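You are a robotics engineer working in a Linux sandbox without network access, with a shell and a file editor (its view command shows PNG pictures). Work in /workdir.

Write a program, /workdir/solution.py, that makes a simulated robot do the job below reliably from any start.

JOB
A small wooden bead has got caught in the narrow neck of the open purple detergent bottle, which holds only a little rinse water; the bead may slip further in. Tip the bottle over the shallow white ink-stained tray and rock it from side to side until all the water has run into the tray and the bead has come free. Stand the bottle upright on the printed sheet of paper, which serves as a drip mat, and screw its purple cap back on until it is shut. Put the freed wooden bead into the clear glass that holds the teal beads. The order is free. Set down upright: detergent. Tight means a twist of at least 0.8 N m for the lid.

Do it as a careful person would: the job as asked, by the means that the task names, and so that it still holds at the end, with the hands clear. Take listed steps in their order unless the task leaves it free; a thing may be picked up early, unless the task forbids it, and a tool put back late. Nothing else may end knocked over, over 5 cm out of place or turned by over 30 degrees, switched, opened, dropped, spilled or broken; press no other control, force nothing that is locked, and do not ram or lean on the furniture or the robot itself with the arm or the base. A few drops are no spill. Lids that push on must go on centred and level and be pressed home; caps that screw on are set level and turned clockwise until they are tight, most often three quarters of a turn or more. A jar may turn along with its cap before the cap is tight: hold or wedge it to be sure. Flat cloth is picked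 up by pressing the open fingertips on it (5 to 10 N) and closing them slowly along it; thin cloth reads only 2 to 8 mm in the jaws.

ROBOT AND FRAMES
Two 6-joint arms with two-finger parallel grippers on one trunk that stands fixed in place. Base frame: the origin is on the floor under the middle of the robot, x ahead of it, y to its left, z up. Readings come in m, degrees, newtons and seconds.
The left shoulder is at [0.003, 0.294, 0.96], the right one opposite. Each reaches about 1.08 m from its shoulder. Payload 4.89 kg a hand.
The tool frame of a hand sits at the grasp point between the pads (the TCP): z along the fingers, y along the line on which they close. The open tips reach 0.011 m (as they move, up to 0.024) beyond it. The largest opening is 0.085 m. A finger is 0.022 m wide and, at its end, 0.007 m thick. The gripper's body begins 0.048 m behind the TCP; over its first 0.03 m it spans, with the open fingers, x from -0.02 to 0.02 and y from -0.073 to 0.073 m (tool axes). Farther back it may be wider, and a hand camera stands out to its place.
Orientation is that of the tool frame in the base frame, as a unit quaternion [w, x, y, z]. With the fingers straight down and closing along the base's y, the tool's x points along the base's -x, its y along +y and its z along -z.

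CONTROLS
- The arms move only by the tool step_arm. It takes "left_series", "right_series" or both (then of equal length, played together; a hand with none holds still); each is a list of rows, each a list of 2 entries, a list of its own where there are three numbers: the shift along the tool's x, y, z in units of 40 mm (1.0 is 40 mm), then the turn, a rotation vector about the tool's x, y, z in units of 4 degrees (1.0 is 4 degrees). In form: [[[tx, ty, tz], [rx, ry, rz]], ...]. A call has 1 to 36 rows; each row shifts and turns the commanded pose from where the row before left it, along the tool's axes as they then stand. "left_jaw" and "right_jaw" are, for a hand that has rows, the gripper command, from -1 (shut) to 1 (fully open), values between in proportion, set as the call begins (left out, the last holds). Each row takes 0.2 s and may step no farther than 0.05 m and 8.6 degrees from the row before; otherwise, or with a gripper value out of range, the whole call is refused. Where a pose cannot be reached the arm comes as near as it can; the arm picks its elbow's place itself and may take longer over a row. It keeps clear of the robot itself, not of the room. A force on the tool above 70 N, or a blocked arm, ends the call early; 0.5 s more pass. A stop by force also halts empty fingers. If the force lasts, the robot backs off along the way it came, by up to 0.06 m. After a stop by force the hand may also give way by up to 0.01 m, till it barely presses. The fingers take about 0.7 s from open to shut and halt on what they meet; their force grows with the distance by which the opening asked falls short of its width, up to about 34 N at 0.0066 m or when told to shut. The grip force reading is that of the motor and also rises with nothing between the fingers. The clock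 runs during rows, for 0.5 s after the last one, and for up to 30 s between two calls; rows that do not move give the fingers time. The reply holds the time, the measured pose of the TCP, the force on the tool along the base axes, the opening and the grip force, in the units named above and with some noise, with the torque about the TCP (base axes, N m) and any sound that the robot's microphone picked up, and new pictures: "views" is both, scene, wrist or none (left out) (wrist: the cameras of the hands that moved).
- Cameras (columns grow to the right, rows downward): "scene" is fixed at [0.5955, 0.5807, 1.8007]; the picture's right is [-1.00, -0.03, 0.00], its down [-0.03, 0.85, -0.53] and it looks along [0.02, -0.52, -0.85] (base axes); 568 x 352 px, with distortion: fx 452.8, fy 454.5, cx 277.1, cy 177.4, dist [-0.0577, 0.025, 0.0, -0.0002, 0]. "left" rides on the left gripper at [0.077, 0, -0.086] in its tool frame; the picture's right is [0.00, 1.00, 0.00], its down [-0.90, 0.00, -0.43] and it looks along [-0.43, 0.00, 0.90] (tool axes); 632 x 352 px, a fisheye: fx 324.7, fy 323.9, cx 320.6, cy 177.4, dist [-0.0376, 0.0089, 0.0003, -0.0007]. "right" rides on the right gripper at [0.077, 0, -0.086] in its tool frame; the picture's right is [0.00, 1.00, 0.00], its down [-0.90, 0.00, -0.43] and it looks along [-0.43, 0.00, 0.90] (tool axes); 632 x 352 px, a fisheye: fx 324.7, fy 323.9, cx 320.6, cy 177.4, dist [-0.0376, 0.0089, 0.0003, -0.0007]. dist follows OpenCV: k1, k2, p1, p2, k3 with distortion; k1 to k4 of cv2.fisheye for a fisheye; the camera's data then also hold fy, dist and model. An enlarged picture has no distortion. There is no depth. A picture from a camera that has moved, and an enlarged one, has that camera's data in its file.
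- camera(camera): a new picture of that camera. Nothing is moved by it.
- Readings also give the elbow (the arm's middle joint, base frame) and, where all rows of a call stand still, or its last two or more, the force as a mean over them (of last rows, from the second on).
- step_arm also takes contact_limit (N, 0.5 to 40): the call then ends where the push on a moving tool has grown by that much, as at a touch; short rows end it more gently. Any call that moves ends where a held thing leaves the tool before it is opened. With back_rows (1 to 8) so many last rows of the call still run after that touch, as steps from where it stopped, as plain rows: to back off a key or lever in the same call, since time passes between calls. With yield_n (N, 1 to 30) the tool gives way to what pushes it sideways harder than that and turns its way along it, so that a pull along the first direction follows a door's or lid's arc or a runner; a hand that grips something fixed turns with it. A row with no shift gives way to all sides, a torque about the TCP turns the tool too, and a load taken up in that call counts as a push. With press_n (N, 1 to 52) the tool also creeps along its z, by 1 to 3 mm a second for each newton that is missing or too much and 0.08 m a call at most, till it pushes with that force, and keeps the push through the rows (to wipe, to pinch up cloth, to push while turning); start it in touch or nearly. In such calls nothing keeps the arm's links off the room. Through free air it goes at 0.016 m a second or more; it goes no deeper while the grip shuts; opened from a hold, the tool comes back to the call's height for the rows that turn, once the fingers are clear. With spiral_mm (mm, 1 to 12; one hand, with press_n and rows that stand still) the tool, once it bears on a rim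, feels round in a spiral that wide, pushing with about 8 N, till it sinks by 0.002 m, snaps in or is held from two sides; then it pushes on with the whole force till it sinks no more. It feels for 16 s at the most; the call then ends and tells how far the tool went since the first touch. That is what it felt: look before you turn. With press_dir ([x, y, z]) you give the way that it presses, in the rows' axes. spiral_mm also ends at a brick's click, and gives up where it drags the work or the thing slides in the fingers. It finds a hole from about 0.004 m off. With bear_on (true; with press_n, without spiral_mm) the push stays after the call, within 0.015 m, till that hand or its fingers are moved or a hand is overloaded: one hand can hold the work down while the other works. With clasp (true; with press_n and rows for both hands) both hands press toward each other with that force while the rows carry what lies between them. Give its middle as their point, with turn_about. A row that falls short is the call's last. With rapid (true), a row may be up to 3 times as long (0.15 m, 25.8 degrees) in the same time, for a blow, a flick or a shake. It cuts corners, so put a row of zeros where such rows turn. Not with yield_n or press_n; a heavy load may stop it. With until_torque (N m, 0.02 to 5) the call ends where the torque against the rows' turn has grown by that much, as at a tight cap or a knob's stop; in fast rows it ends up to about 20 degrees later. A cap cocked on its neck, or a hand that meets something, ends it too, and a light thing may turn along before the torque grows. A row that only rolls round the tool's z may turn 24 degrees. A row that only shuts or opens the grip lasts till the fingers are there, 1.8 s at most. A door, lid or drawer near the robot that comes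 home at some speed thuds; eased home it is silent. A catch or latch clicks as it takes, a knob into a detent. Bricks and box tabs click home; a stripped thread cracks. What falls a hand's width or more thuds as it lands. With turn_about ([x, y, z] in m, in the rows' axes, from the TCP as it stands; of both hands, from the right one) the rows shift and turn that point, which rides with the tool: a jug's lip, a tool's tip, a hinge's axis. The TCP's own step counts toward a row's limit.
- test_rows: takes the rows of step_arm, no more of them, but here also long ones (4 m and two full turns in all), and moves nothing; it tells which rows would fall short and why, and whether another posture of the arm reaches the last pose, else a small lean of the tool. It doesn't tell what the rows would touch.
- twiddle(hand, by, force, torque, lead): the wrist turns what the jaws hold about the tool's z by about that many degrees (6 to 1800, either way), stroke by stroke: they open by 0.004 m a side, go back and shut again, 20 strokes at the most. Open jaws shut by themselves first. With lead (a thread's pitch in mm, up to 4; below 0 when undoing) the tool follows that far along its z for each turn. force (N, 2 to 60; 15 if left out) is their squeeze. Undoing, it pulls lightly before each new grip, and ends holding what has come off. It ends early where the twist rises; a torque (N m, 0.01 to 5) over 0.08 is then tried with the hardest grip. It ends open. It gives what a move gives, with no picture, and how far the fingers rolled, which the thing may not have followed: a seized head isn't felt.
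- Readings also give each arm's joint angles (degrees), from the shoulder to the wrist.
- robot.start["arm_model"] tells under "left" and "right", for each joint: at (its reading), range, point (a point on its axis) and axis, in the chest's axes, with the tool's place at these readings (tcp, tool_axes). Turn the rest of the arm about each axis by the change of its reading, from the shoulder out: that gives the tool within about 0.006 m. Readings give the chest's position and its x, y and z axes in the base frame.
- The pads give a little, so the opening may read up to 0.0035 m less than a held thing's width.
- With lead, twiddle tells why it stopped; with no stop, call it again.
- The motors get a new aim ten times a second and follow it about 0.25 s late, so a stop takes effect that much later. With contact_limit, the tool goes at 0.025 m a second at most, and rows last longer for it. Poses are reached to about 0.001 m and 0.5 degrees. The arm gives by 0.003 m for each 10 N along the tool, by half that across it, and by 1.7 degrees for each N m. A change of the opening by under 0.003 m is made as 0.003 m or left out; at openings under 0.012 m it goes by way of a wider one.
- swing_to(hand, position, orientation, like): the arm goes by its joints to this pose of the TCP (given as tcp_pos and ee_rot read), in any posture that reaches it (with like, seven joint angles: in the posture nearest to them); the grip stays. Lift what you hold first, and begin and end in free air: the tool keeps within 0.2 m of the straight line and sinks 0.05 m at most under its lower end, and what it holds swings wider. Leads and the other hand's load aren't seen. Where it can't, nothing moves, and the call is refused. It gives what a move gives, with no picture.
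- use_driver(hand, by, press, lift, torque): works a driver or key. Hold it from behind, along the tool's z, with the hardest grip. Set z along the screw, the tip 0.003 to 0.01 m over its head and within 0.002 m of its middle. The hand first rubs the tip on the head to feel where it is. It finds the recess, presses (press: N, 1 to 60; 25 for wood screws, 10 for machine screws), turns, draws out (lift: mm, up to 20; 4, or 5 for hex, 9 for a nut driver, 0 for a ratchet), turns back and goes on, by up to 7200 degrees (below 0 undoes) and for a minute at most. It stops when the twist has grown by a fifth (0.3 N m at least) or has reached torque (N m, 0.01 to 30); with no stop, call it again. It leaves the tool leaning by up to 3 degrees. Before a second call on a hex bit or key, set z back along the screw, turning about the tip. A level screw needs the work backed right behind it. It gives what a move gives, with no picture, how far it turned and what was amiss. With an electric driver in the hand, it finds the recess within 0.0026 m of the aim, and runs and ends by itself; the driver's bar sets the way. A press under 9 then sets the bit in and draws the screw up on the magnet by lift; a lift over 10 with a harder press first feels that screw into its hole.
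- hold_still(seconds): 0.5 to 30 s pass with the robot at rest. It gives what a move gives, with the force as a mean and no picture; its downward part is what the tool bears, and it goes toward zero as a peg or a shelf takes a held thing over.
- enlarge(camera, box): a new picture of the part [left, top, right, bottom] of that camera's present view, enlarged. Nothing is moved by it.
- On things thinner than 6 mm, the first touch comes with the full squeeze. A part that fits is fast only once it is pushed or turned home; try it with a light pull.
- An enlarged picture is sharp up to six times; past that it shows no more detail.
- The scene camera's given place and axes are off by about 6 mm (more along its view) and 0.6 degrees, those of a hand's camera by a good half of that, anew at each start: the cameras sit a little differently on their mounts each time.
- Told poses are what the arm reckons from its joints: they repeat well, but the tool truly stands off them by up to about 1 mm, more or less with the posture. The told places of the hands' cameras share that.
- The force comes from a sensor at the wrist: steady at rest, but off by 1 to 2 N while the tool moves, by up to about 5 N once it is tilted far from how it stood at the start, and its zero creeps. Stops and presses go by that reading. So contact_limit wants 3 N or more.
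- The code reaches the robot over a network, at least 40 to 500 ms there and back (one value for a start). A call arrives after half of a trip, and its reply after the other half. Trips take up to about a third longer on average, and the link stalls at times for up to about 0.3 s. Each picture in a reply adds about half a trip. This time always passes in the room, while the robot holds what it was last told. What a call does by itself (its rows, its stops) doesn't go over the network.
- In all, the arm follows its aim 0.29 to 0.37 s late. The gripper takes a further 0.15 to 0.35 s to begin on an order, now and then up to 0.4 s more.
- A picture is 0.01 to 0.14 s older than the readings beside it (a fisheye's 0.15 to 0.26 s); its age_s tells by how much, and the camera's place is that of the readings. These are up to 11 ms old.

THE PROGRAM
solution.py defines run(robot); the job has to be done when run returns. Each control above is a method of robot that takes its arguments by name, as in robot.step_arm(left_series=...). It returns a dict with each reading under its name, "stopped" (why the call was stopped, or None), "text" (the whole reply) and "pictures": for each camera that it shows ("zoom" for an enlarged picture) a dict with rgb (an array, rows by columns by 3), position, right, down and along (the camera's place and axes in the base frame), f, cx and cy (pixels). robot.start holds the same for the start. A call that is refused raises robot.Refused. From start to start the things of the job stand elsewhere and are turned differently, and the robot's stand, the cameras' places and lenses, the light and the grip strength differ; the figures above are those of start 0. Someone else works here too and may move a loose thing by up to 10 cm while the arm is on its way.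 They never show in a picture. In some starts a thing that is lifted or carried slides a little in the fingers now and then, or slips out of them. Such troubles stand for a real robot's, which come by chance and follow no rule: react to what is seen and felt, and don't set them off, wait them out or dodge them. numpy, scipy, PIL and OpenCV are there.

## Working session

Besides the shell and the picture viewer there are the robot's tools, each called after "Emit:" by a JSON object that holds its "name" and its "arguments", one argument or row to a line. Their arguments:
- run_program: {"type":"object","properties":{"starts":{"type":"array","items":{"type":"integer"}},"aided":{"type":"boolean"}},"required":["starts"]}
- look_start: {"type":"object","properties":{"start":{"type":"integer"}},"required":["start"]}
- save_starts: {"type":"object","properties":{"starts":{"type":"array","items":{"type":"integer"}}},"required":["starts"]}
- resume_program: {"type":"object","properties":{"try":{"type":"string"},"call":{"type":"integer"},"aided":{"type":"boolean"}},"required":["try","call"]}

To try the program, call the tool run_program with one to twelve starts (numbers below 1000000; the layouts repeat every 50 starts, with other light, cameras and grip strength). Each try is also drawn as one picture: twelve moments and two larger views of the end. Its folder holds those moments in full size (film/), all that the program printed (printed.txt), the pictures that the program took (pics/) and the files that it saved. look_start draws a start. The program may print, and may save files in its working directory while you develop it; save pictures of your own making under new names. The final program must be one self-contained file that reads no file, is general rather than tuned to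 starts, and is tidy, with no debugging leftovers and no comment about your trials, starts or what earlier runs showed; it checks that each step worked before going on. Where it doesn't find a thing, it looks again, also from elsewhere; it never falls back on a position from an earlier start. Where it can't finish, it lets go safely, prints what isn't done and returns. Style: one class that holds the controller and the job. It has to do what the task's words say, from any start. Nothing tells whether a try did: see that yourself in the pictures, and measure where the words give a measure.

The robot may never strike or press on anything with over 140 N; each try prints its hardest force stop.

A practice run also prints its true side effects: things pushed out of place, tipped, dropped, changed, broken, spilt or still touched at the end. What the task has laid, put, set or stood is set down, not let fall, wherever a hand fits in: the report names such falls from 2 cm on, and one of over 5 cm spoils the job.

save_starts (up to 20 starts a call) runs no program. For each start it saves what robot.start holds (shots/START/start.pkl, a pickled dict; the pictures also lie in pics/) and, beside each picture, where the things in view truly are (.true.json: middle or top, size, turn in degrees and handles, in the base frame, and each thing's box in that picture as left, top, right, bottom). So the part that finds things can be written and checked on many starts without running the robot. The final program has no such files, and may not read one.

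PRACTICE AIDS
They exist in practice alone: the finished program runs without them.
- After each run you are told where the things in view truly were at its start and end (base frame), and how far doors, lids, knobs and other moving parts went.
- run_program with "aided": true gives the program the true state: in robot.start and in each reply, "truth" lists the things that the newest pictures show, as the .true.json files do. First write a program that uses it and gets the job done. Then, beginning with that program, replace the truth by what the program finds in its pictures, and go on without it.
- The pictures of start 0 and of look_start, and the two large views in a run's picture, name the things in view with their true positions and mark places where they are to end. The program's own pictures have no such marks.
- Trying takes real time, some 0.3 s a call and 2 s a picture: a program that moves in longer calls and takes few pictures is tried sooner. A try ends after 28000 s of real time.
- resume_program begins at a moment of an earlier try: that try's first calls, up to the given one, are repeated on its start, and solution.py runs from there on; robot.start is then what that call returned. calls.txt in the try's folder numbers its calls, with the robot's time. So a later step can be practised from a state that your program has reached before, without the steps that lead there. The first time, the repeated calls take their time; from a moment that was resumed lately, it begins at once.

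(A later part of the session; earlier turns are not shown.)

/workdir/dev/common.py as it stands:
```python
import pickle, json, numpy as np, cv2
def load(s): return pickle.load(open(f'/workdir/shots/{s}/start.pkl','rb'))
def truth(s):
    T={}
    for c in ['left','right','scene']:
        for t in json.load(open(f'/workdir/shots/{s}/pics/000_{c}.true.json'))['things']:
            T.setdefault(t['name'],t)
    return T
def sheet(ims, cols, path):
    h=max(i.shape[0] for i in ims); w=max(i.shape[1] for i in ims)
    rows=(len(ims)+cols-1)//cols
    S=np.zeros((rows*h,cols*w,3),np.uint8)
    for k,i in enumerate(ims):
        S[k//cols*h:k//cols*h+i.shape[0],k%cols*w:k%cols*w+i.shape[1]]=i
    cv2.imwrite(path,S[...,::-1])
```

View /workdir/view/sc0.png

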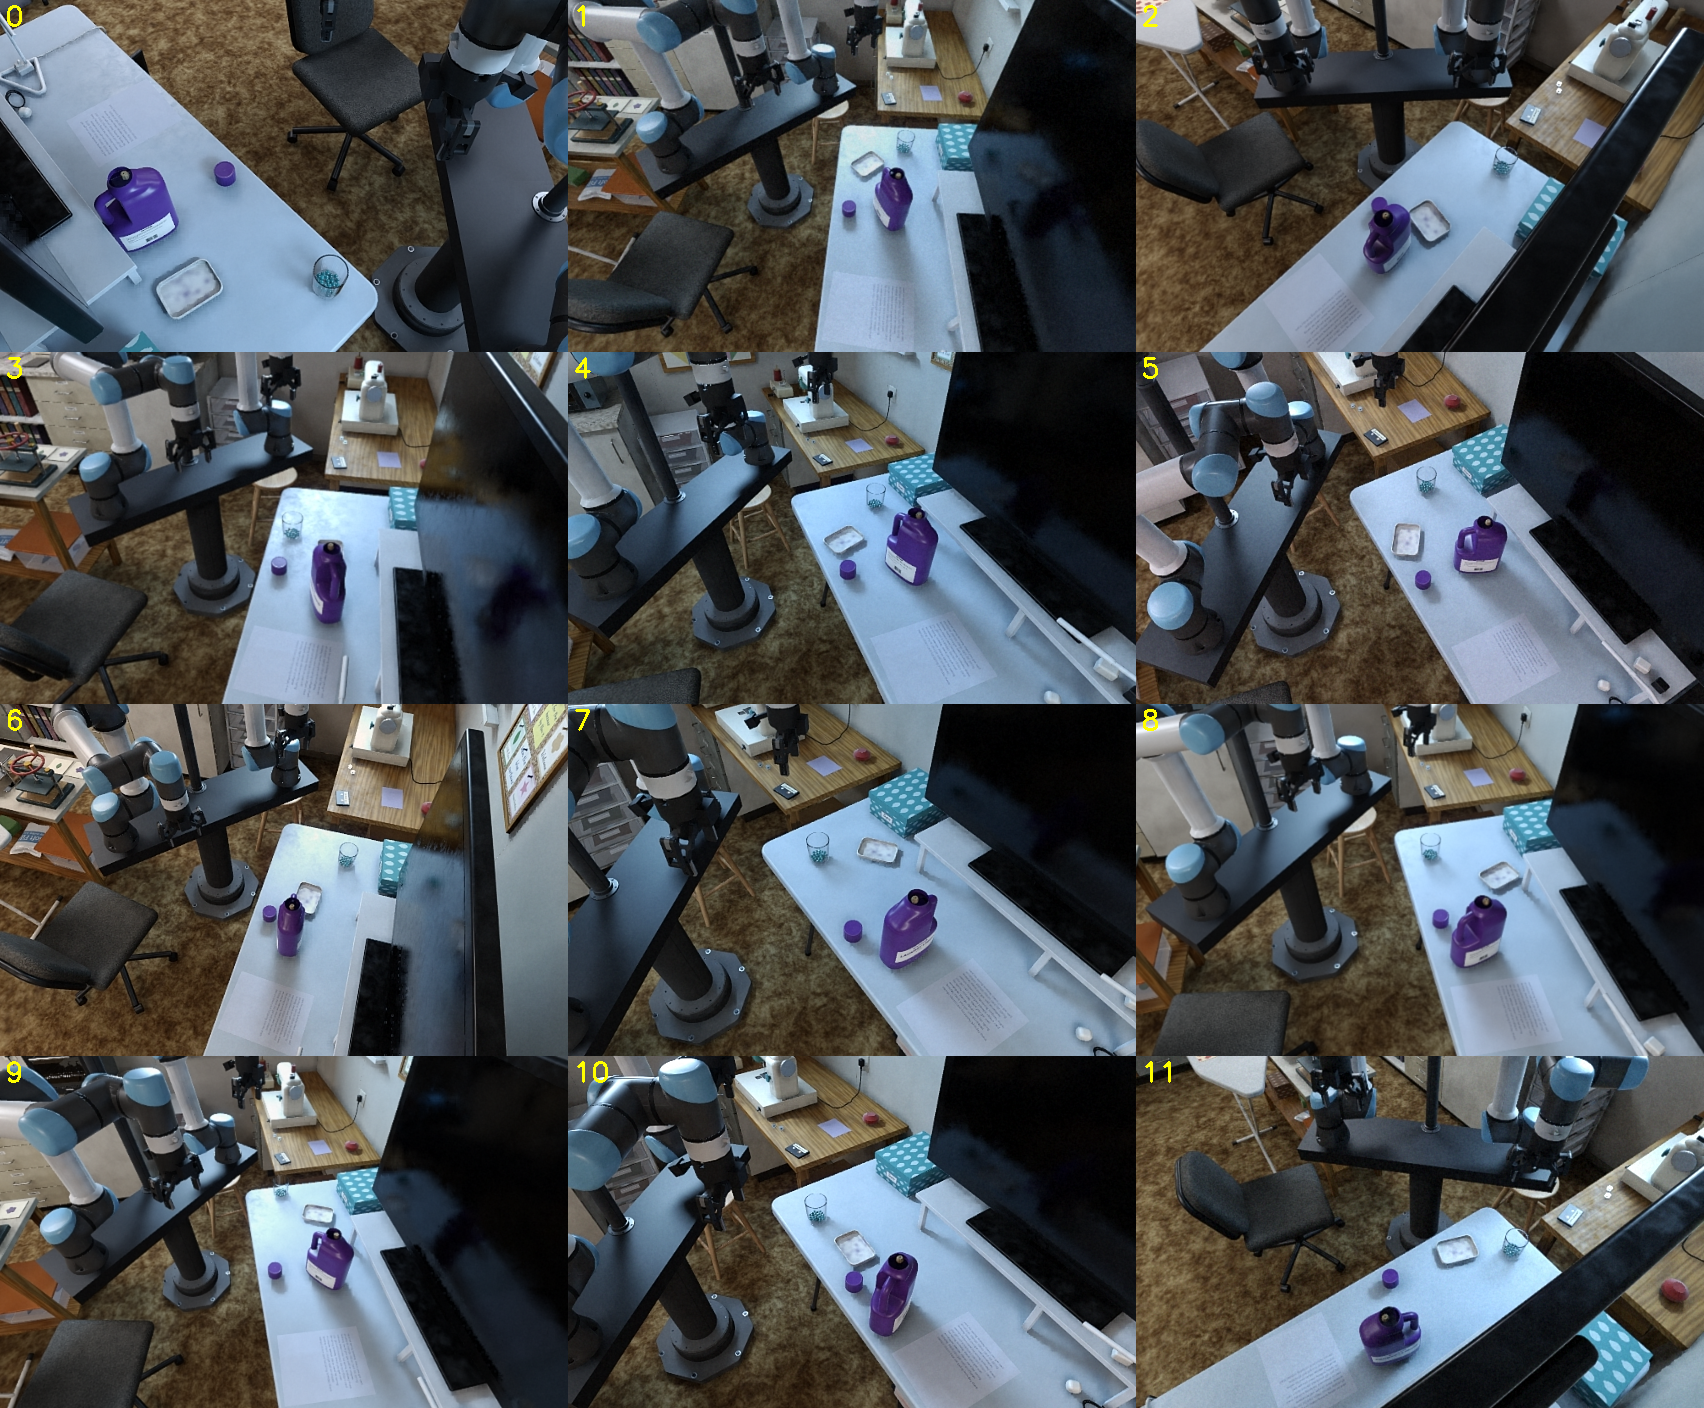

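View /workdir/view/sc12.png

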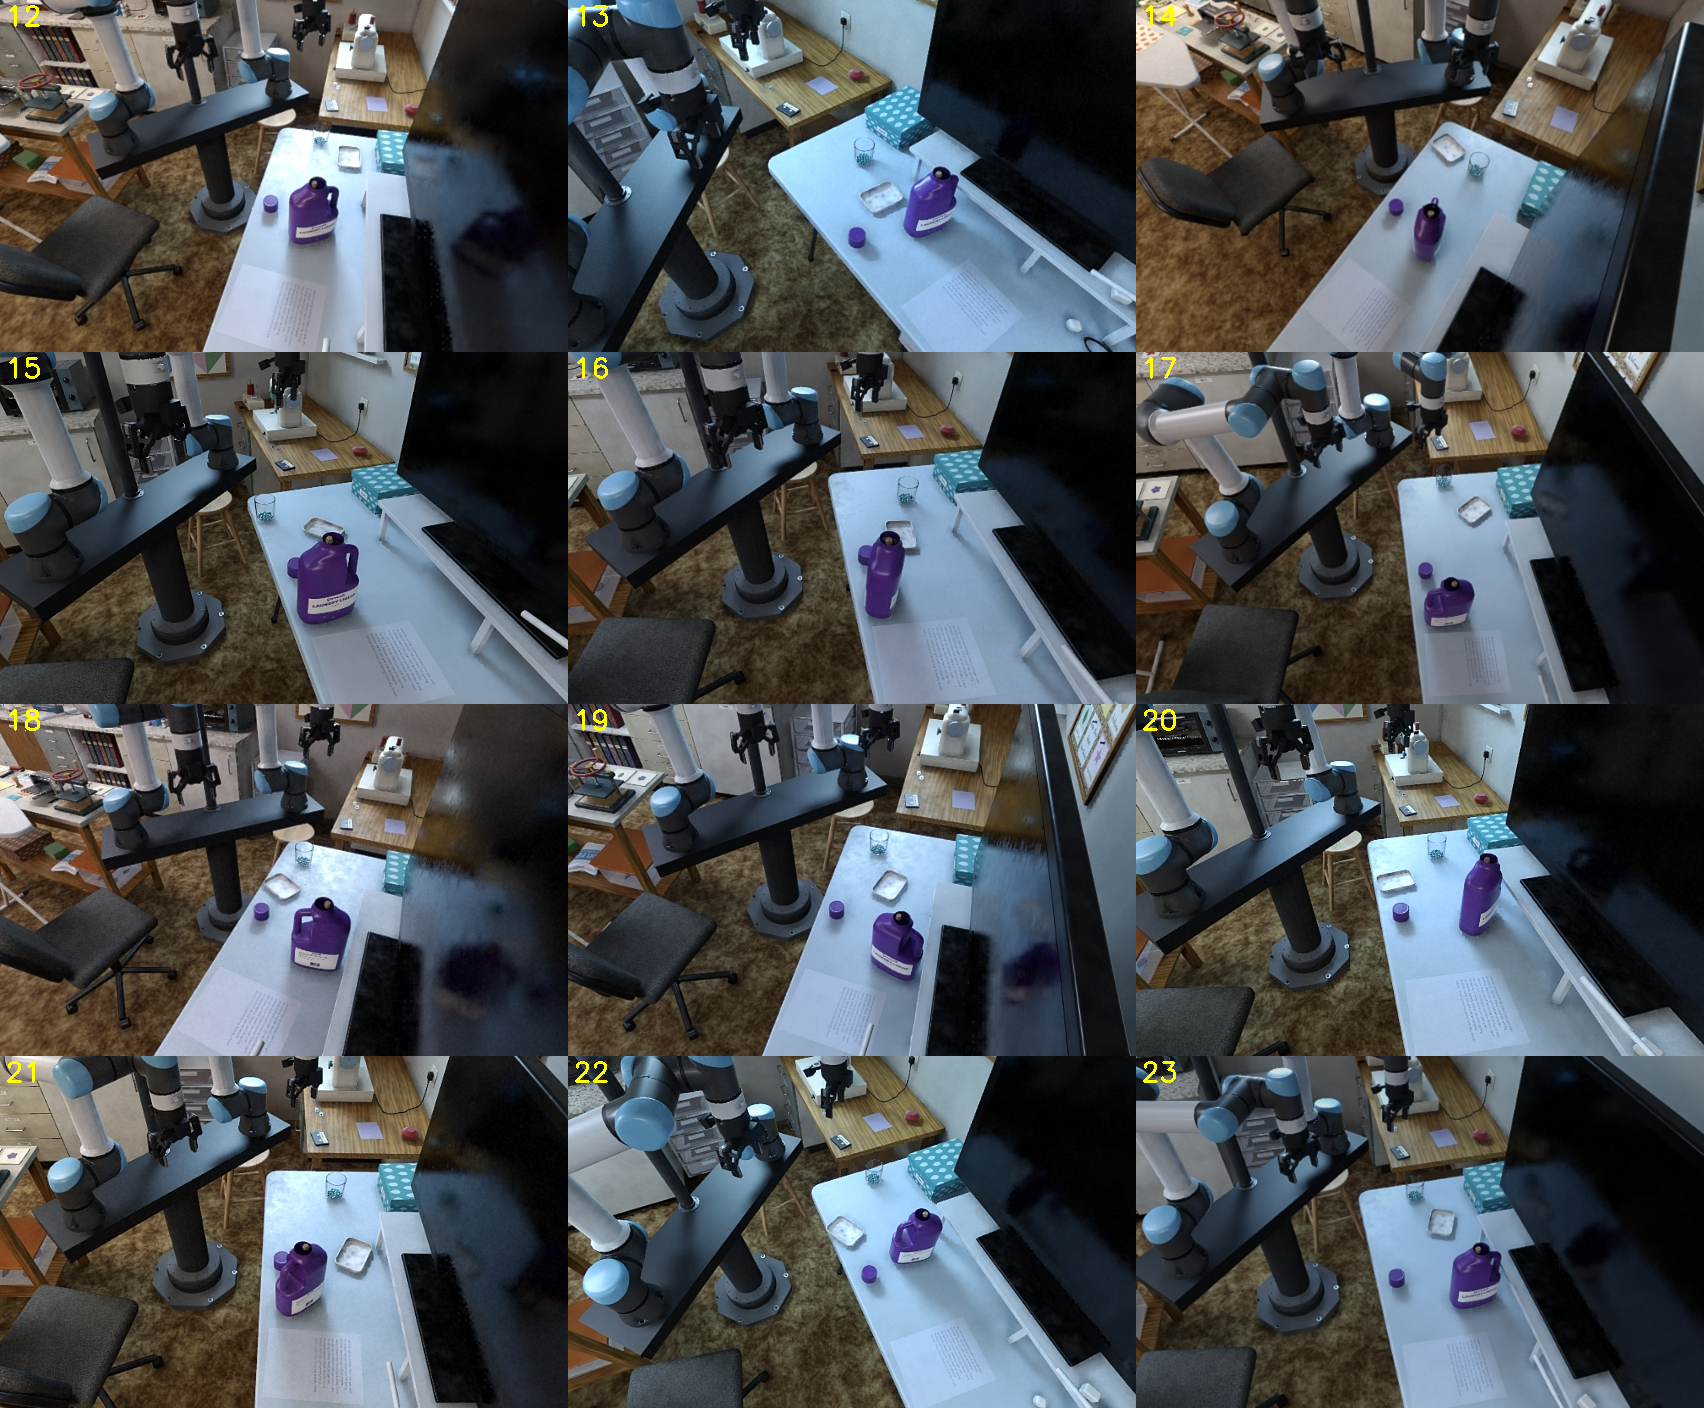

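```bash
cd /workdir; cat shots/18/pics/*.true.json | python3 -c "
import sys,re
s=sys.stdin.read()
for m in re.findall(r'\{\"name\": \"lid\".*?\}',s): print(m)"
cd dev; python3 -c "
from common import *
ims=[]
for s,box in [(0,(80,150,200,270)),(4,(290,140,410,260)),(7,(280,165,400,285)),(5,(280,130,400,250)),(8,(280,165,400,285)),(9,(270,140,390,260))]:
    im=load(s)['pictures']['scene']['rgb']; ims.append(cv2.resize(im[box[1]:box[3],box[0]:box[2]],None,fx=4,fy=4,interpolation=cv2.INTER_CUBIC))
sheet(ims,3,'../view/a.png')
"
```

```text
{"name": "lid", "centre": [0.686, -0.021, 0.76], "size": [0.058, 0.058, 0.04], "yaw": -45.0, "tilt": 0, "foot_top_z": [0.74, 0.78], "box": [154, 169, 185, 203]}
{"name": "lid", "centre": [0.686, -0.021, 0.76], "size": [0.058, 0.058, 0.04], "yaw": -45.0, "tilt": 0, "foot_top_z": [0.74, 0.78], "box": [379, 152, 417, 192]}
{"name": "lid", "centre": [0.686, -0.021, 0.76], "size": [0.058, 0.058, 0.04], "yaw": -45.0, "tilt": 0, "foot_top_z": [0.74, 0.78], "box": [253, 199, 269, 217]}
```

View /workdir/view/a.png

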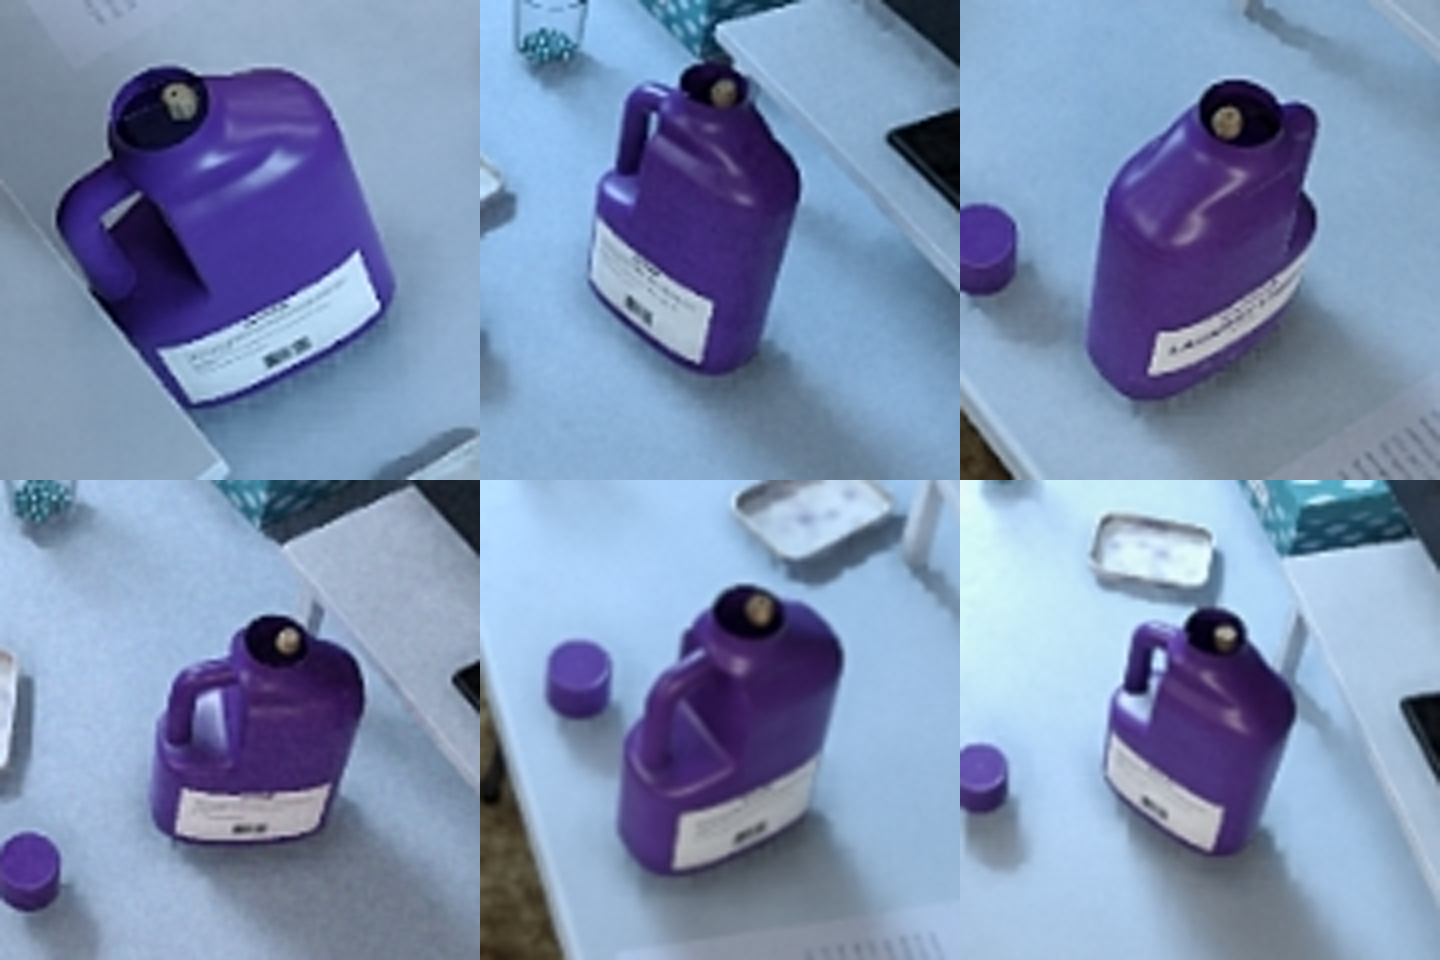

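```bash
cd /workdir/dev; cat >> common.py <<'E'
def project(p,P):
    P=np.asarray(P,float); d=P-np.asarray(p['position'])
    x=d@np.asarray(p['right']); y=d@np.asarray(p['down']); z=d@np.asarray(p['along'])
    k=p.get('dist'); m=p.get('model'); fy=p.get('fy',p['f'])
    if m=='fisheye':
        r=np.hypot(x,y)+1e-12; t=np.arctan2(r,z); t2=t*t
        s=t*(1+t2*(k[0]+t2*(k[1]+t2*(k[2]+t2*k[3]))))/r
        u,v=x*s,y*s
    else:
        z=np.where(z>1e-3,z,1e-3)
        u,v=x/z,y/z
        if m=='radial':
            r2=np.minimum(u*u+v*v,2); s=1+r2*(k[0]+r2*(k[1]+r2*k[4]))
            u,v=u*s+2*k[2]*u*v+k[3]*(r2+2*u*u),v*s+k[2]*(r2+2*v*v)+2*k[3]*u*v
    return np.stack([p['cx']+p['f']*u,p['cy']+fy*v],-1)
def ortho(p,z,x0,x1,y0,y1,res):
    xs=np.arange(x1,x0,-res); ys=np.arange(y1,y0,-res)
    X,Y=np.meshgrid(xs,ys,indexing='ij')
    uv=project(p,np.stack([X,Y,np.full_like(X,z)],-1)).astype(np.float32)
    im=cv2.remap(p['rgb'],uv[...,0],uv[...,1],cv2.INTER_LINEAR)
    h,w=p['rgb'].shape[:2]
    ok=(uv[...,0]>=0)&(uv[...,0]<w-1)&(uv[...,1]>=0)&(uv[...,1]<h-1)
    return im,ok
E
python3 -c "
from common import *
out=[]
for z in (0.74,0.85):
    S=[]
    for s in range(40):
        im,ok=ortho(load(s)['pictures']['scene'],z,0.1,1.6,-0.7,0.9,0.002)
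        a=im.astype(np.float32); a[~ok]=np.nan; S.append(a)
    M=np.nan_to_num(np.nanmedian(np.array(S),0)).astype(np.uint8)
    for x in np.arange(0.2,1.6,0.2):
        r=int((1.6-x)/0.002); cv2.line(M,(0,r),(800,r),(255,255,0),1); cv2.putText(M,f'{x:.1f}',(0,r),0,0.5,(255,255,0))
    for y in np.arange(-0.6,0.9,0.2):
        r=int((0.9-y)/0.002); cv2.line(M,(r,0),(r,800),(255,255,0),1); cv2.putText(M,f'{y:.1f}',(r,15),0,0.5,(255,255,0))
    out.append(M)
sheet(out,2,'../view/a.png')
" 2>/dev/null
```

```text
(no output)
```

View /workdir/view/a.png

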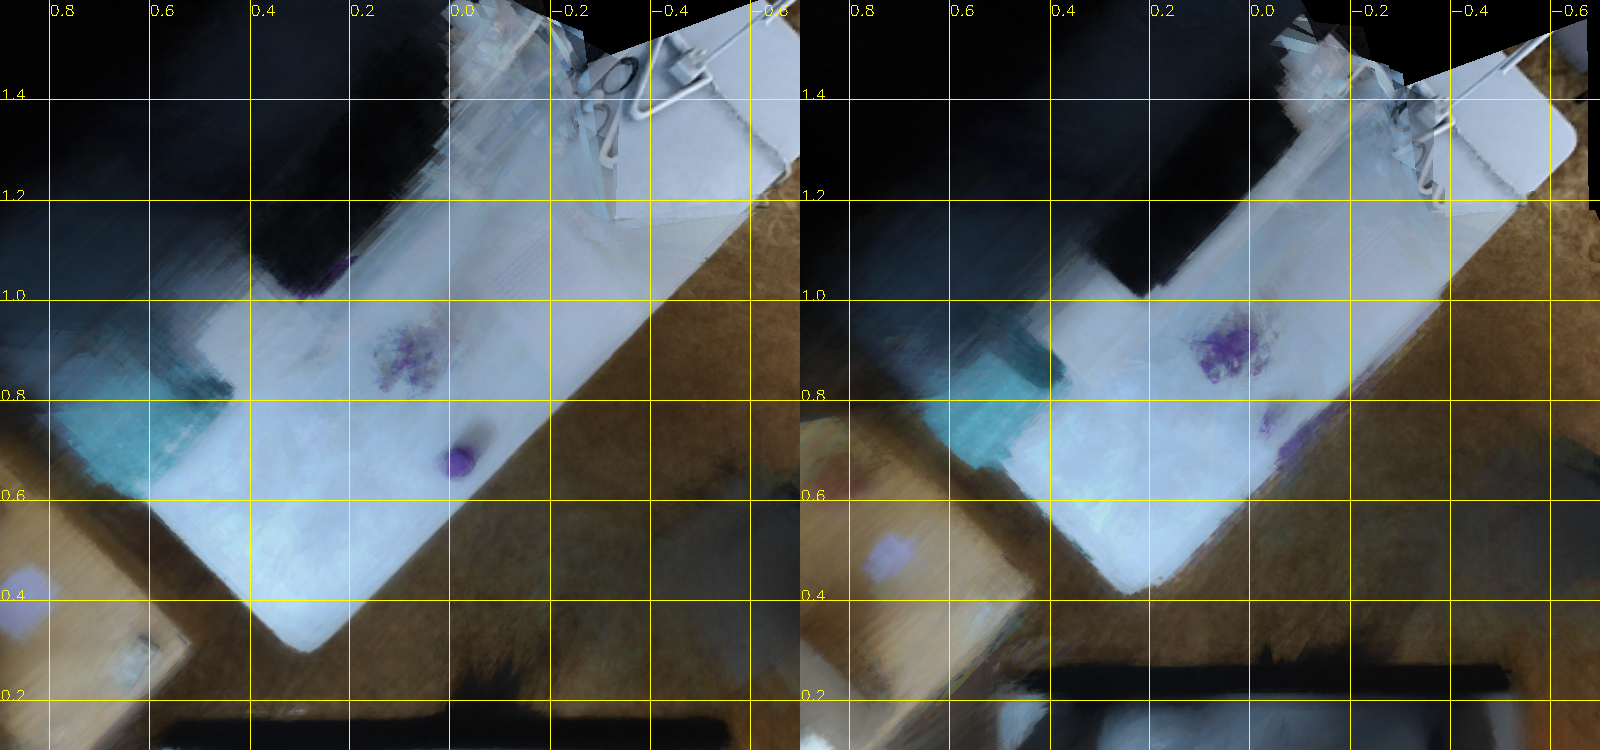

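```bash
cd /workdir/dev; cat > lib.py <<'E'
import numpy as np, cv2, json, pickle
from scipy.spatial.transform import Rotation as Rot
UP=np.array([0,0,1.0])
def unit(v):
    v=np.asarray(v,float); return v/np.linalg.norm(v)
def rot(axis,deg): return Rot.from_rotvec(unit(axis)*np.radians(deg)).as_matrix()
def heading(deg): return np.array([np.cos(np.radians(deg)),np.sin(np.radians(deg)),0])
def frame(z,x):
    z=unit(z); x=unit(np.asarray(x,float)-z*np.dot(x,z)); return np.stack([x,np.cross(z,x),z],1)
def quat(R):
    x,y,z,w=Rot.from_matrix(R).as_quat(); return [float(w),float(x),float(y),float(z)]
MIR=np.diag([1,-1,1.0])
BASE=np.array([0.06,-0.42,0.96]); A2,A3,D4,D5,D6=0.425,0.392,0.134,0.1,0.242
LO=np.array([-170,-95,2,-66,-170,-175]); HI=np.array([170,112,164,273,170,175])
def ik(hand,p,R,branch=1):
    p=np.asarray(p,float)
    if hand=='left': p=MIR@p; R=MIR@R@MIR
    z=R[:,2]; W=p-D6*z-BASE
    d=np.hypot(W[0],W[1])
    if d<D4: return None
    q1=np.arctan2(W[1],W[0])-np.arcsin(D4/d)
    er=np.array([np.cos(q1),np.sin(q1),0]); el=np.array([-er[1],er[0],0])
    q5=branch*np.arccos(np.clip(z@el,-1,1))
    if abs(np.sin(q5))<1e-4: return None
    a=np.cross(z,el)/np.sin(q5)
    phi=np.arctan2(-a[2],a@er)
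    C=W-D5*a; r,h=C@er,C[2]
    c=(r*r+h*h-A2*A2-A3*A3)/(2*A2*A3)
    if abs(c)>1: return None
    q3=np.arccos(c); q2=np.arctan2(r,h)-np.arctan2(A3*np.sin(q3),A2+A3*c)
    q4=(np.degrees(q2+q3-phi)+76.5)%360-76.5
    x=R[:,0]; q6=np.arctan2(np.cross(-a,x)@z,-a@x)
    return np.array([*np.degrees([q1,q2,q3]),q4,*np.degrees([q5,q6])])
def project(p,P):
    P=np.asarray(P,float); d=P-np.asarray(p['position'])
    x=d@np.asarray(p['right']); y=d@np.asarray(p['down']); z=d@np.asarray(p['along'])
    k=p.get('dist'); m=p.get('model'); fy=p.get('fy',p['f'])
    if m=='fisheye':
        r=np.hypot(x,y)+1e-12; t=np.arctan2(r,z); t2=t*t
        s=t*(1+t2*(k[0]+t2*(k[1]+t2*(k[2]+t2*k[3]))))/r
        u,v=x*s,y*s
    else:
        z=np.where(z>1e-3,z,1e-3)
        u,v=x/z,y/z
        if m=='radial':
            r2=np.minimum(u*u+v*v,2); s=1+r2*(k[0]+r2*(k[1]+r2*k[4]))
            u,v=u*s+2*k[2]*u*v+k[3]*(r2+2*u*u),v*s+k[2]*(r2+2*v*v)+2*k[3]*u*v
    return np.stack([p['cx']+p['f']*u,p['cy']+fy*v],-1)
CAM=np.array([0.077,0,-0.086]); CAMR=np.stack([[0,1,0],[-0.9026,0,-0.4305],[-0.4305,0,0.9026]],1)
def look_pose(eye,target,down):
    al=unit(np.asarray(target)-eye); dn=unit(np.asarray(down,float)-al*np.dot(down,al))
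    R=np.stack([np.cross(dn,al),dn,al],1)@CAMR.T
    return np.asarray(eye)-R@CAM,R
class X:
    def __init__(s,robot):
        s.r=robot; s.last=robot.start; s.truth={}; s.take(robot.start)
    def take(s,o):
        if 'left_tcp_pos' in o: s.last=o
        t=o.get('truth')
        if t:
            for k in (t['things'] if isinstance(t,dict) else t): s.truth[k['name']]=k
        if o.get('stopped'): print('STOPPED',o['stopped'])
        ex=[l for l in o['text'].split('\n') if not l.startswith(('left_','right_','chest','t:'))]
        if ex: print('  text:',ex)
        return o
    def pose(s,h):
        w,x,y,z=s.last[h+'_ee_rot']; return np.array(s.last[h+'_tcp_pos']),Rot.from_quat([x,y,z,w]).as_matrix()
    def q(s,h): return np.delete(s.last[h+'_joint angles'],2)
    def rows(s,p,R,path,step=0.04,turn=7):
        out=[]
        for p1,R1 in path:
            rv=Rot.from_matrix(R.T@R1).as_rotvec(); n=max(1,int(np.ceil(max(np.linalg.norm(p1-p)/step,np.degrees(np.linalg.norm(rv))/turn))))
            d=(p1-p)/n; dR=Rot.from_rotvec(rv/n).as_matrix()
            for i in range(n):
                out.append([(R.T@d/0.04).tolist(),(np.degrees(rv/n)/4).tolist()]); R=R@dR
            p=np.array(p1)
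        return out
    def follow(s,h,path,step=0.04,turn=7,jaw=None,**kw):
        rows=s.rows(*s.pose(h),path,step,turn)
        for i in range(0,len(rows),36):
            a={h+'_series':rows[i:i+36],**kw}
            if jaw is not None: a[h+'_jaw']=jaw
            o=s.take(s.r.step_arm(**a))
            if o['stopped']: break
        return o
    def go(s,h,p,R=None,**kw):
        return s.follow(h,[(np.asarray(p,float),s.pose(h)[1] if R is None else R)],**kw)
    def jaw(s,h,w,n=5):
        return s.take(s.r.step_arm(**{h+'_series':[[[0,0,0],[0,0,0]]]*n,h+'_jaw':float(np.clip(w/0.085*2-1,-1,1))}))
    def swing(s,h,p,R,branch=1):
        q=ik(h,p,R,branch); a={}
        if q is not None: a['like']=np.insert(q,2,0).tolist()
        o=s.take(s.r.swing_to(hand=h,position=[float(v) for v in p],orientation=quat(R),**a))
        print('swing',h,None if q is None else q.round(),s.q(h)); return o
    def cam(s,c): return s.take(s.r.camera(camera=c))['pictures'][c]
    def zoom(s,c,box): return s.take(s.r.enlarge(camera=c,box=[int(v) for v in box]))['pictures']['zoom']
    def rep(s,h,tag=''):
        o=s.last; print(tag,'t',o['t'],o[h+'_tcp_pos'],'F',o[h+'_force'],'M',o[h+'_moment'],'w',o[h+'_grip_width'],o[h+'_gripper_force'],'q',s.q(h))
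E
cat > e1.py <<'E'
def run(robot):
    x=X(robot)
    print(robot.start['truth'])
    print([a for a in dir(robot) if not a.startswith('_')])
    for h in ('left','right'): print(ik(h,*x.pose(h)),x.q(h))
    o=robot.hold_still(seconds=3); print(o.keys()); print(o['text'])
    p=x.cam('scene'); print(x.truth)
    b=x.truth['laundry detergent']; c=np.array(b['centre']); yaw=b['yaw']
    uv=project(p,c); z=x.zoom('scene',[uv[0]-60,uv[1]-60,uv[0]+60,uv[1]+60]); print({k:(v.shape if k=='rgb' else v) for k,v in z.items()})
    # side view with right
    eye=c+0.40*heading(yaw+90)+[0,0,0.10]
    P,R=look_pose(eye,c,[0,0,1]); print(ik('right',P,R),ik('right',P,R,-1))
    x.swing('right',P+[0,0,0.1],R); x.go('right',P,R); x.rep('right')
    x.cam('right'); x.zoom('right',[180,36,460,316])
    eye=c+0.40*heading(yaw+10)+[0,0,0.14]
    P,R=look_pose(eye,c,[0,0,1])
    x.go('left',[0.45,0.45,1.25])
    x.go('right',P,R); x.rep('right')
    x.cam('right'); x.zoom('right',[180,36,460,316])
    x.go('right',[0.55,-0.3,1.2],R)
    eye=c+[-0.04,0.02,0.33]
    P,R=look_pose(eye,c+[0.04,-0.02,0],[1,-0.4,0]); print(ik('left',P,R))
    x.go('left',P,R); x.rep('left')
    p=x.cam('left'); uv=project(p,c+[0,0,0.12]); x.zoom('left',[uv[0]-60,uv[1]-60,uv[0]+60,uv[1]+60])
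    x.zoom('left',[uv[0]-140,uv[1]-140,uv[0]+140,uv[1]+140])
    print(x.truth)
E
cat lib.py e1.py > ../solution.py
```

```text
(no output)
```

Emit:
{"name": "run_program", "arguments": {
  "starts": [5],
  "aided": true
}}

```text
start 5: the program crashed; ended at 4 s after 4 calls; force stops 0; side effects: none; picture: runs/003_start5/film.png
truly, at the start (base frame, m): laundry detergent middle [0.849, 0.108, 0.881], turned -162.0 degrees; mixing tray middle [0.58, 0.132, 0.748], turned 100.0 degrees; paper sheet middle [1.011, -0.212, 0.74], its own corners [[0.835, -0.222, 0.74], [0.977, -0.385, 0.74], [1.187, -0.202, 0.74], [1.046, -0.039, 0.74]], 100% lying open; wooden bead middle [0.859, 0.111, 0.99], turned 108.0 degrees; bead jar middle [0.585, 0.4, 0.786], turned -40.0 degrees
truly, at the end (base frame, m): laundry detergent middle [0.849, 0.108, 0.881], turned -162.0 degrees; mixing tray middle [0.58, 0.132, 0.748], turned 100.0 degrees; paper sheet middle [1.011, -0.212, 0.74], its own corners [[0.835, -0.222, 0.74], [0.977, -0.385, 0.74], [1.187, -0.202, 0.74], [1.046, -0.039, 0.74]], 100% lying open; wooden bead middle [0.859, 0.111, 0.99], turned 108.0 degrees; bead jar middle [0.585, 0.4, 0.786], turned -40.0 degrees
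t_mean force: [-0.01, -0.01, 0.0]
right_moment: [0.0, -0.01, 0.01]
right_grip_width: 0.0853
right_gripper_force: 0.0
right_joint angles: [26.2, -8.7, 0.0, 81.7, 73.0, 90.0, 26.1]
right_elbow: [-0.001, -0.4419, 1.38]
chest position: [-0.0, 0.0, 0.96]
chest axes: [[1.0, 0.0, 0.0], [0.0, 1.0, 0.0], [0.0, 0.0, 1.0]]
  text: ['taken']
{'laundry detergent': {'name': 'laundry detergent', 'centre': [0.849, 0.108, 0.881], 'size': [0.165, 0.092, 0.283], 'yaw': -162.0, 'tilt': 0, 'foot_top_z': [0.74, 1.023], 'handles': [[0.786, 0.087, 0.903]]}, 'mixing tray': {'name': 'mixing tray', 'centre': [0.58, 0.132, 0.748], 'size': [0.14, 0.1, 0.016], 'yaw': 100.0, 'tilt': 0, 'foot_top_z': [0.74, 0.756]}, 'paper sheet': {'name': 'paper sheet', 'centre': [1.011, -0.212, 0.74], 'corners': [[1.046, -0.039, 0.74], [0.835, -0.222, 0.74], [0.977, -0.385, 0.74], [1.187, -0.202, 0.74]], 'top_z': 0.741, 'own_corners': [[0.835, -0.222, 0.74], [0.977, -0.385, 0.74], [1.187, -0.202, 0.74], [1.046, -0.039, 0.74]], 'lies_open': 1.0}, 'wooden bead': {'name': 'wooden bead', 'centre': [0.859, 0.111, 0.99], 'size': [0.018, 0.017, 0.016], 'yaw': 108.0, 'tilt': 0, 'foot_top_z': [0.982, 0.998]}, 'bead jar': {'name': 'bead jar', 'centre': [0.585, 0.4, 0.786], 'size': [0.08, 0.078, 0.092], 'yaw': -40.0, 'tilt': 0, 'foot_top_z': [0.74, 0.832]}}
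  text: ['2.92 times; it has an f, cx and cy of its own']
{'position': array([ 0.8422, -0.7134,  2.0723]), 'right': array([0.9618, 0.2739, 0.    ]), 'down': array([ 0.223 , -0.7832, -0.5804]), 'along': array([-0.159 ,  0.5582, -0.8143]), 'f': 1238.7, 'cx': 84.4, 'cy': 132.6, 'age_s': 0.052, 'rgb': (351, 568, 3)}
None None
Traceback (most recent call last):
  File "solution.py", line 111, in run
    x.swing('right',P+[0,0,0.1],R); x.go('right',P,R); x.rep('right')
    ~~~~~~~^^^^^^^^^^^^^^^^^^^^^^^
  File "solution.py", line 93, in swing
    o=s.take(s.r.swing_to(hand=h,position=[float(v) for v in p],orientation=quat(R),**a))
             ~~~~~~~~~~~~^^^^^^^^^^^^^^^^^^^^^^^^^^^^^^^^^^^^^^^^^^^^^^^^^^^^^^^^^^^^^^^
Refused: it found no way there; nothing moved
```

```bash
cd /workdir/dev; cat ../runs/003_start5/printed.txt | head -12 | cut -c1-600; ls ../runs/003_start5 ../runs/003_start5/pics; cat ../runs/003_start5/calls.txt; python3 -c "
from lib import *
c=np.array([0.849,0.108,0.881]); yaw=-162
for h in ('left','right'):
  for a in (-100,-90,-70,-45,0,45,70,90):
    eye=c+0.36*heading(yaw+a)+[0,0,0.12]
    P,R=look_pose(eye,c,[0,0,1]); q=ik(h,P,R); print(h,a,P.round(2),None if q is None else q.round())
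"
```

```text
[{'name': 'laundry detergent', 'centre': [0.849, 0.108, 0.881], 'size': [0.165, 0.092, 0.283], 'yaw': -162.0, 'tilt': 0, 'foot_top_z': [0.74, 1.023], 'handles': [[0.786, 0.087, 0.903]]}, {'name': 'mixing tray', 'centre': [0.58, 0.132, 0.748], 'size': [0.14, 0.1, 0.016], 'yaw': 100.0, 'tilt': 0, 'foot_top_z': [0.74, 0.756]}, {'name': 'paper sheet', 'centre': [1.011, -0.212, 0.74], 'corners': [[1.046, -0.039, 0.74], [0.835, -0.222, 0.74], [0.977, -0.385, 0.74], [1.187, -0.202, 0.74]], 'top_z': 0.741, 'own_corners': [[0.835, -0.222, 0.74], [0.977, -0.385, 0.74], [1.187, -0.202, 0.74], [1.046, -0.
['Refused', 'start']
[-0.83763712 -7.50865119 79.04550073 71.53684953 90.         -0.83763712] [-0.9 -7.5 79.  71.5 90.  -0.9]
[26.15147531 -8.71852737 81.73362754 73.01510017 90.         26.15147531] [26.2 -8.7 81.7 73.  90.  26.1]
dict_keys(['stopped', 'text', 't', 'left_tcp_pos', 'left_ee_rot', 'left_force', 'left_mean force', 'left_moment', 'left_grip_width', 'left_gripper_force', 'left_joint angles', 'left_elbow', 'right_tcp_pos', 'right_ee_rot', 'right_force', 'right_mean force', 'right_moment', 'right_grip_width', 'right_gripper_force', 'right_joint angles', 'right_elbow', 'chest position', 'chest axes', 'truth', 'pictures'])
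t: 3.6
left_tcp_pos: [0.4782, 0.2921, 1.2635]
left_ee_rot: [0.0, 0.0, 1.0, 0.0]
left_force: [0.0, -0.1, -0.1]
left_mean force: [0.0, 0.01, -0.01]
left_moment: [0.02, 0.0, 0.0]
left_grip_width: 0.0853
../runs/003_start5:
calls.txt
film
film.png
pics
printed.txt
solution.py

../runs/003_start5/pics:
000_left.json
000_left.png
000_right.json
000_right.png
000_scene.json
000_scene.png
002_scene.json
002_scene.png
003_zoom.json
003_zoom.png
1 3.6 s hold_still
2 3.7 s camera
3 3.9 s enlarge
left -100 [0.81 0.35 1.  ] [ -18.   37.   71.   97.   45. -105.]
left -90 [0.77 0.34 1.  ] [-19.  28.  88. 114.  44. -92.]
left -70 [0.7 0.3 1. ] [-17.  15. 113. 149.  48. -60.]
left -45 [0.63 0.22 1.  ] [ -2.   9. 127. 178.  70. -21.]
left 0 [0.62 0.03 1.  ] [ 35.  24. 102. 159. 125.  43.]
left 45 [ 0.74 -0.11  1.  ] None
left 70 [ 0.84 -0.14  1.  ] None
left 90 [ 0.92 -0.12  1.  ] None
right -100 [0.81 0.35 1.  ] None
right -90 [0.77 0.34 1.  ] None
right -70 [0.7 0.3 1. ] None
right -45 [0.63 0.22 1.  ] [ 51.  52.  49. 114. 135.  72.]
right 0 [0.62 0.03 1.  ] [ 32.  24. 106. 176. 100.  10.]
right 45 [ 0.74 -0.11  1.  ] [  2.  27.  98. 151.  51. -51.]
right 70 [ 0.84 -0.14  1.  ] [ -2.  43.  62. 106.  44. -90.]
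right 90 [ 0.92 -0.12  1.  ] None
```

```bash
cd /workdir/dev; cat > e1.py <<'E'
def run(robot):
    x=X(robot)
    b=x.truth['laundry detergent']; c=np.array(b['centre']); yaw=b['yaw']
    def view(h,a,dz=0.12,d=0.36):
        eye=c+d*heading(yaw+a)+[0,0,dz]
        P,R=look_pose(eye,c,[0,0,1])
        x.go(h,P+[0,0,0.1],R); x.go(h,P,R); x.rep(h)
        p=x.cam(h); uv=project(p,c+[0,0,0.06]); x.zoom(h,[uv[0]-120,uv[1]-75,uv[0]+120,uv[1]+75])
    hl=x.pose('left'); hr=x.pose('right')
    view('left',-90); view('left',-45)
    x.go('left',*hl)
    view('right',0); view('right',65)
    x.go('right',*hr)
    eye=c+[-0.08,0.03,0.30]
    P,R=look_pose(eye,c+[0.0,-0.0,0.11],[1,-0.4,0]); print(ik('left',P,R))
    x.go('left',P,R); x.rep('left')
    p=x.cam('left'); uv=project(p,c+[0,0,0.12]); x.zoom('left',[uv[0]-80,uv[1]-50,uv[0]+80,uv[1]+50])
    print(x.truth['wooden bead'])
E
cat lib.py e1.py > ../solution.py
```

```text
(no output)
```

Emit:
{"name": "run_program", "arguments": {
  "starts": [5],
  "aided": true
}}

```text
start 5: the program ran to its end; ended at 28 s after 21 calls; force stops 0; side effects: none; picture: runs/004_start5/film.png
truly, at the start (base frame, m): laundry detergent middle [0.849, 0.108, 0.881], turned -162.0 degrees; mixing tray middle [0.58, 0.132, 0.748], turned 100.0 degrees; paper sheet middle [1.011, -0.212, 0.74], its own corners [[0.835, -0.222, 0.74], [0.977, -0.385, 0.74], [1.187, -0.202, 0.74], [1.046, -0.039, 0.74]], 100% lying open; wooden bead middle [0.859, 0.111, 0.99], turned 108.0 degrees; bead jar middle [0.585, 0.4, 0.786], turned -40.0 degrees
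truly, at the end (base frame, m): laundry detergent middle [0.849, 0.108, 0.881], turned -162.0 degrees; mixing tray middle [0.58, 0.132, 0.748], turned 100.0 degrees; paper sheet middle [1.011, -0.212, 0.74], its own corners [[0.835, -0.222, 0.74], [0.977, -0.385, 0.74], [1.187, -0.202, 0.74], [1.046, -0.039, 0.74]], 100% lying open; wooden bead middle [0.859, 0.111, 0.99], turned 108.0 degrees; bead jar middle [0.585, 0.4, 0.786], turned -40.0 degrees; lid middle [0.686, -0.021, 0.76], turned -45.0 degrees
  text: ["left joints allow a turn about the tool's z of: [80.0, -260.0]"]
  text: ["left joints allow a turn about the tool's z of: [80.0, -260.0]"]
 t 4.6 [0.7731, 0.3402, 0.9971] F [1.7, 0.7, -1.3] M [-0.15, 0.12, -0.17] w 0.0853 0.0 q [-19.1  27.6  88.2 115.1  44.  -91.2]
  text: ['taken']
  text: ['2.35 times; it has an f, cx and cy of its own']
  text: ["left joints allow a turn about the tool's z of: [150.0, -190.0]"]
  text: ["left joints allow a turn about the tool's z of: [150.0, -190.0]"]
 t 8.8 [0.631, 0.2181, 0.9964] F [1.0, -0.9, -1.1] M [0.03, 0.07, 0.11] w 0.0853 0.1 q [ -1.6   9.  127.  178.2  69.7 -20.9]
  text: ['taken']
  text: ['2.34 times; it has an f, cx and cy of its own']
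  text: ["left joints allow a turn about the tool's z of: [170.0, -170.0]"]
  text: ["right joints allow a turn about the tool's z of: [160.0, -180.0]"]
  text: ["right joints allow a turn about the tool's z of: [160.0, -180.0]"]
 t 15.7 [0.6173, 0.0328, 0.9969] F [-0.2, 0.8, -0.3] M [-0.08, -0.06, -0.07] w 0.0853 0.0 q [ 31.8  24.2 106.4 176.1 100.2   9.3]
  text: ['taken']
  text: ['2.35 times; it has an f, cx and cy of its own']
  text: ["right joints allow a turn about the tool's z of: [250.0, -90.0]"]
  text: ["right joints allow a turn about the tool's z of: [250.0, -90.0]"]
 t 20.4 [0.8195, -0.1357, 0.9973] F [1.5, -0.6, -0.6] M [0.16, 0.12, 0.22] w 0.0853 0.1 q [ -1.8  38.9  71.3 115.6  44.1 -82.5]
  text: ['taken']
  text: ['2.35 times; it has an f, cx and cy of its own']
  text: ["right joints allow a turn about the tool's z of: [150.0, -200.0]"]
None
  text: ['left hand out of reach, approached as far as the arm can: row 11 (row 11: joint 3 at its end (1 is at the shoulder); short by 0.009 m and 0.0 degrees)', "left joints allow a turn about the tool's z of: [160.0, -180.0]"]
 t 27.9 [0.8317, 0.1157, 1.0965] F [-0.1, 0.6, 0.2] M [-0.1, 0.0, 0.01] w 0.0853 0.0 q [12.4 60.4  3.8 63.4 90.4 -8.8]
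  text: ['taken']
  text: ['3.80 times; it has an f, cx and cy of its own']
{'name': 'wooden bead', 'centre': [0.859, 0.111, 0.99], 'size': [0.018, 0.017, 0.016], 'yaw': 108.0, 'tilt': 0, 'foot_top_z': [0.982, 0.998]}
```

```bash
cd /workdir/dev; cat >> common.py <<'E'
import glob,os
def pic(path):
    p=json.load(open(path[:-4]+'.json')); p['rgb']=cv2.imread(path)[...,::-1].copy(); return p
def runpics(run,pat='*'): return sorted(glob.glob(f'/workdir/runs/{run}*/pics/{pat}.png'))
def show(files,cols=3,out='/workdir/view/a.png',scale=1):
    ims=[]
    for f in files:
        im=cv2.imread(f)[...,::-1].copy()
        if scale!=1: im=cv2.resize(im,None,fx=scale,fy=scale,interpolation=cv2.INTER_AREA if scale<1 else cv2.INTER_CUBIC)
        cv2.putText(im,os.path.basename(f)[:-4],(5,18),0,0.6,(255,255,0),1); ims.append(im)
    sheet(ims,cols,out)
E
python3 -c "
from common import *
f=runpics('004')[3:]; print(f); show(f,2)"
```

```text
['/workdir/runs/004_start5/pics/003_left.png', '/workdir/runs/004_start5/pics/004_zoom.png', '/workdir/runs/004_start5/pics/008_left.png', '/workdir/runs/004_start5/pics/009_zoom.png', '/workdir/runs/004_start5/pics/014_right.png', '/workdir/runs/004_start5/pics/015_zoom.png', '/workdir/runs/004_start5/pics/019_right.png', '/workdir/runs/004_start5/pics/020_zoom.png', '/workdir/runs/004_start5/pics/024_left.png', '/workdir/runs/004_start5/pics/025_zoom.png']
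```

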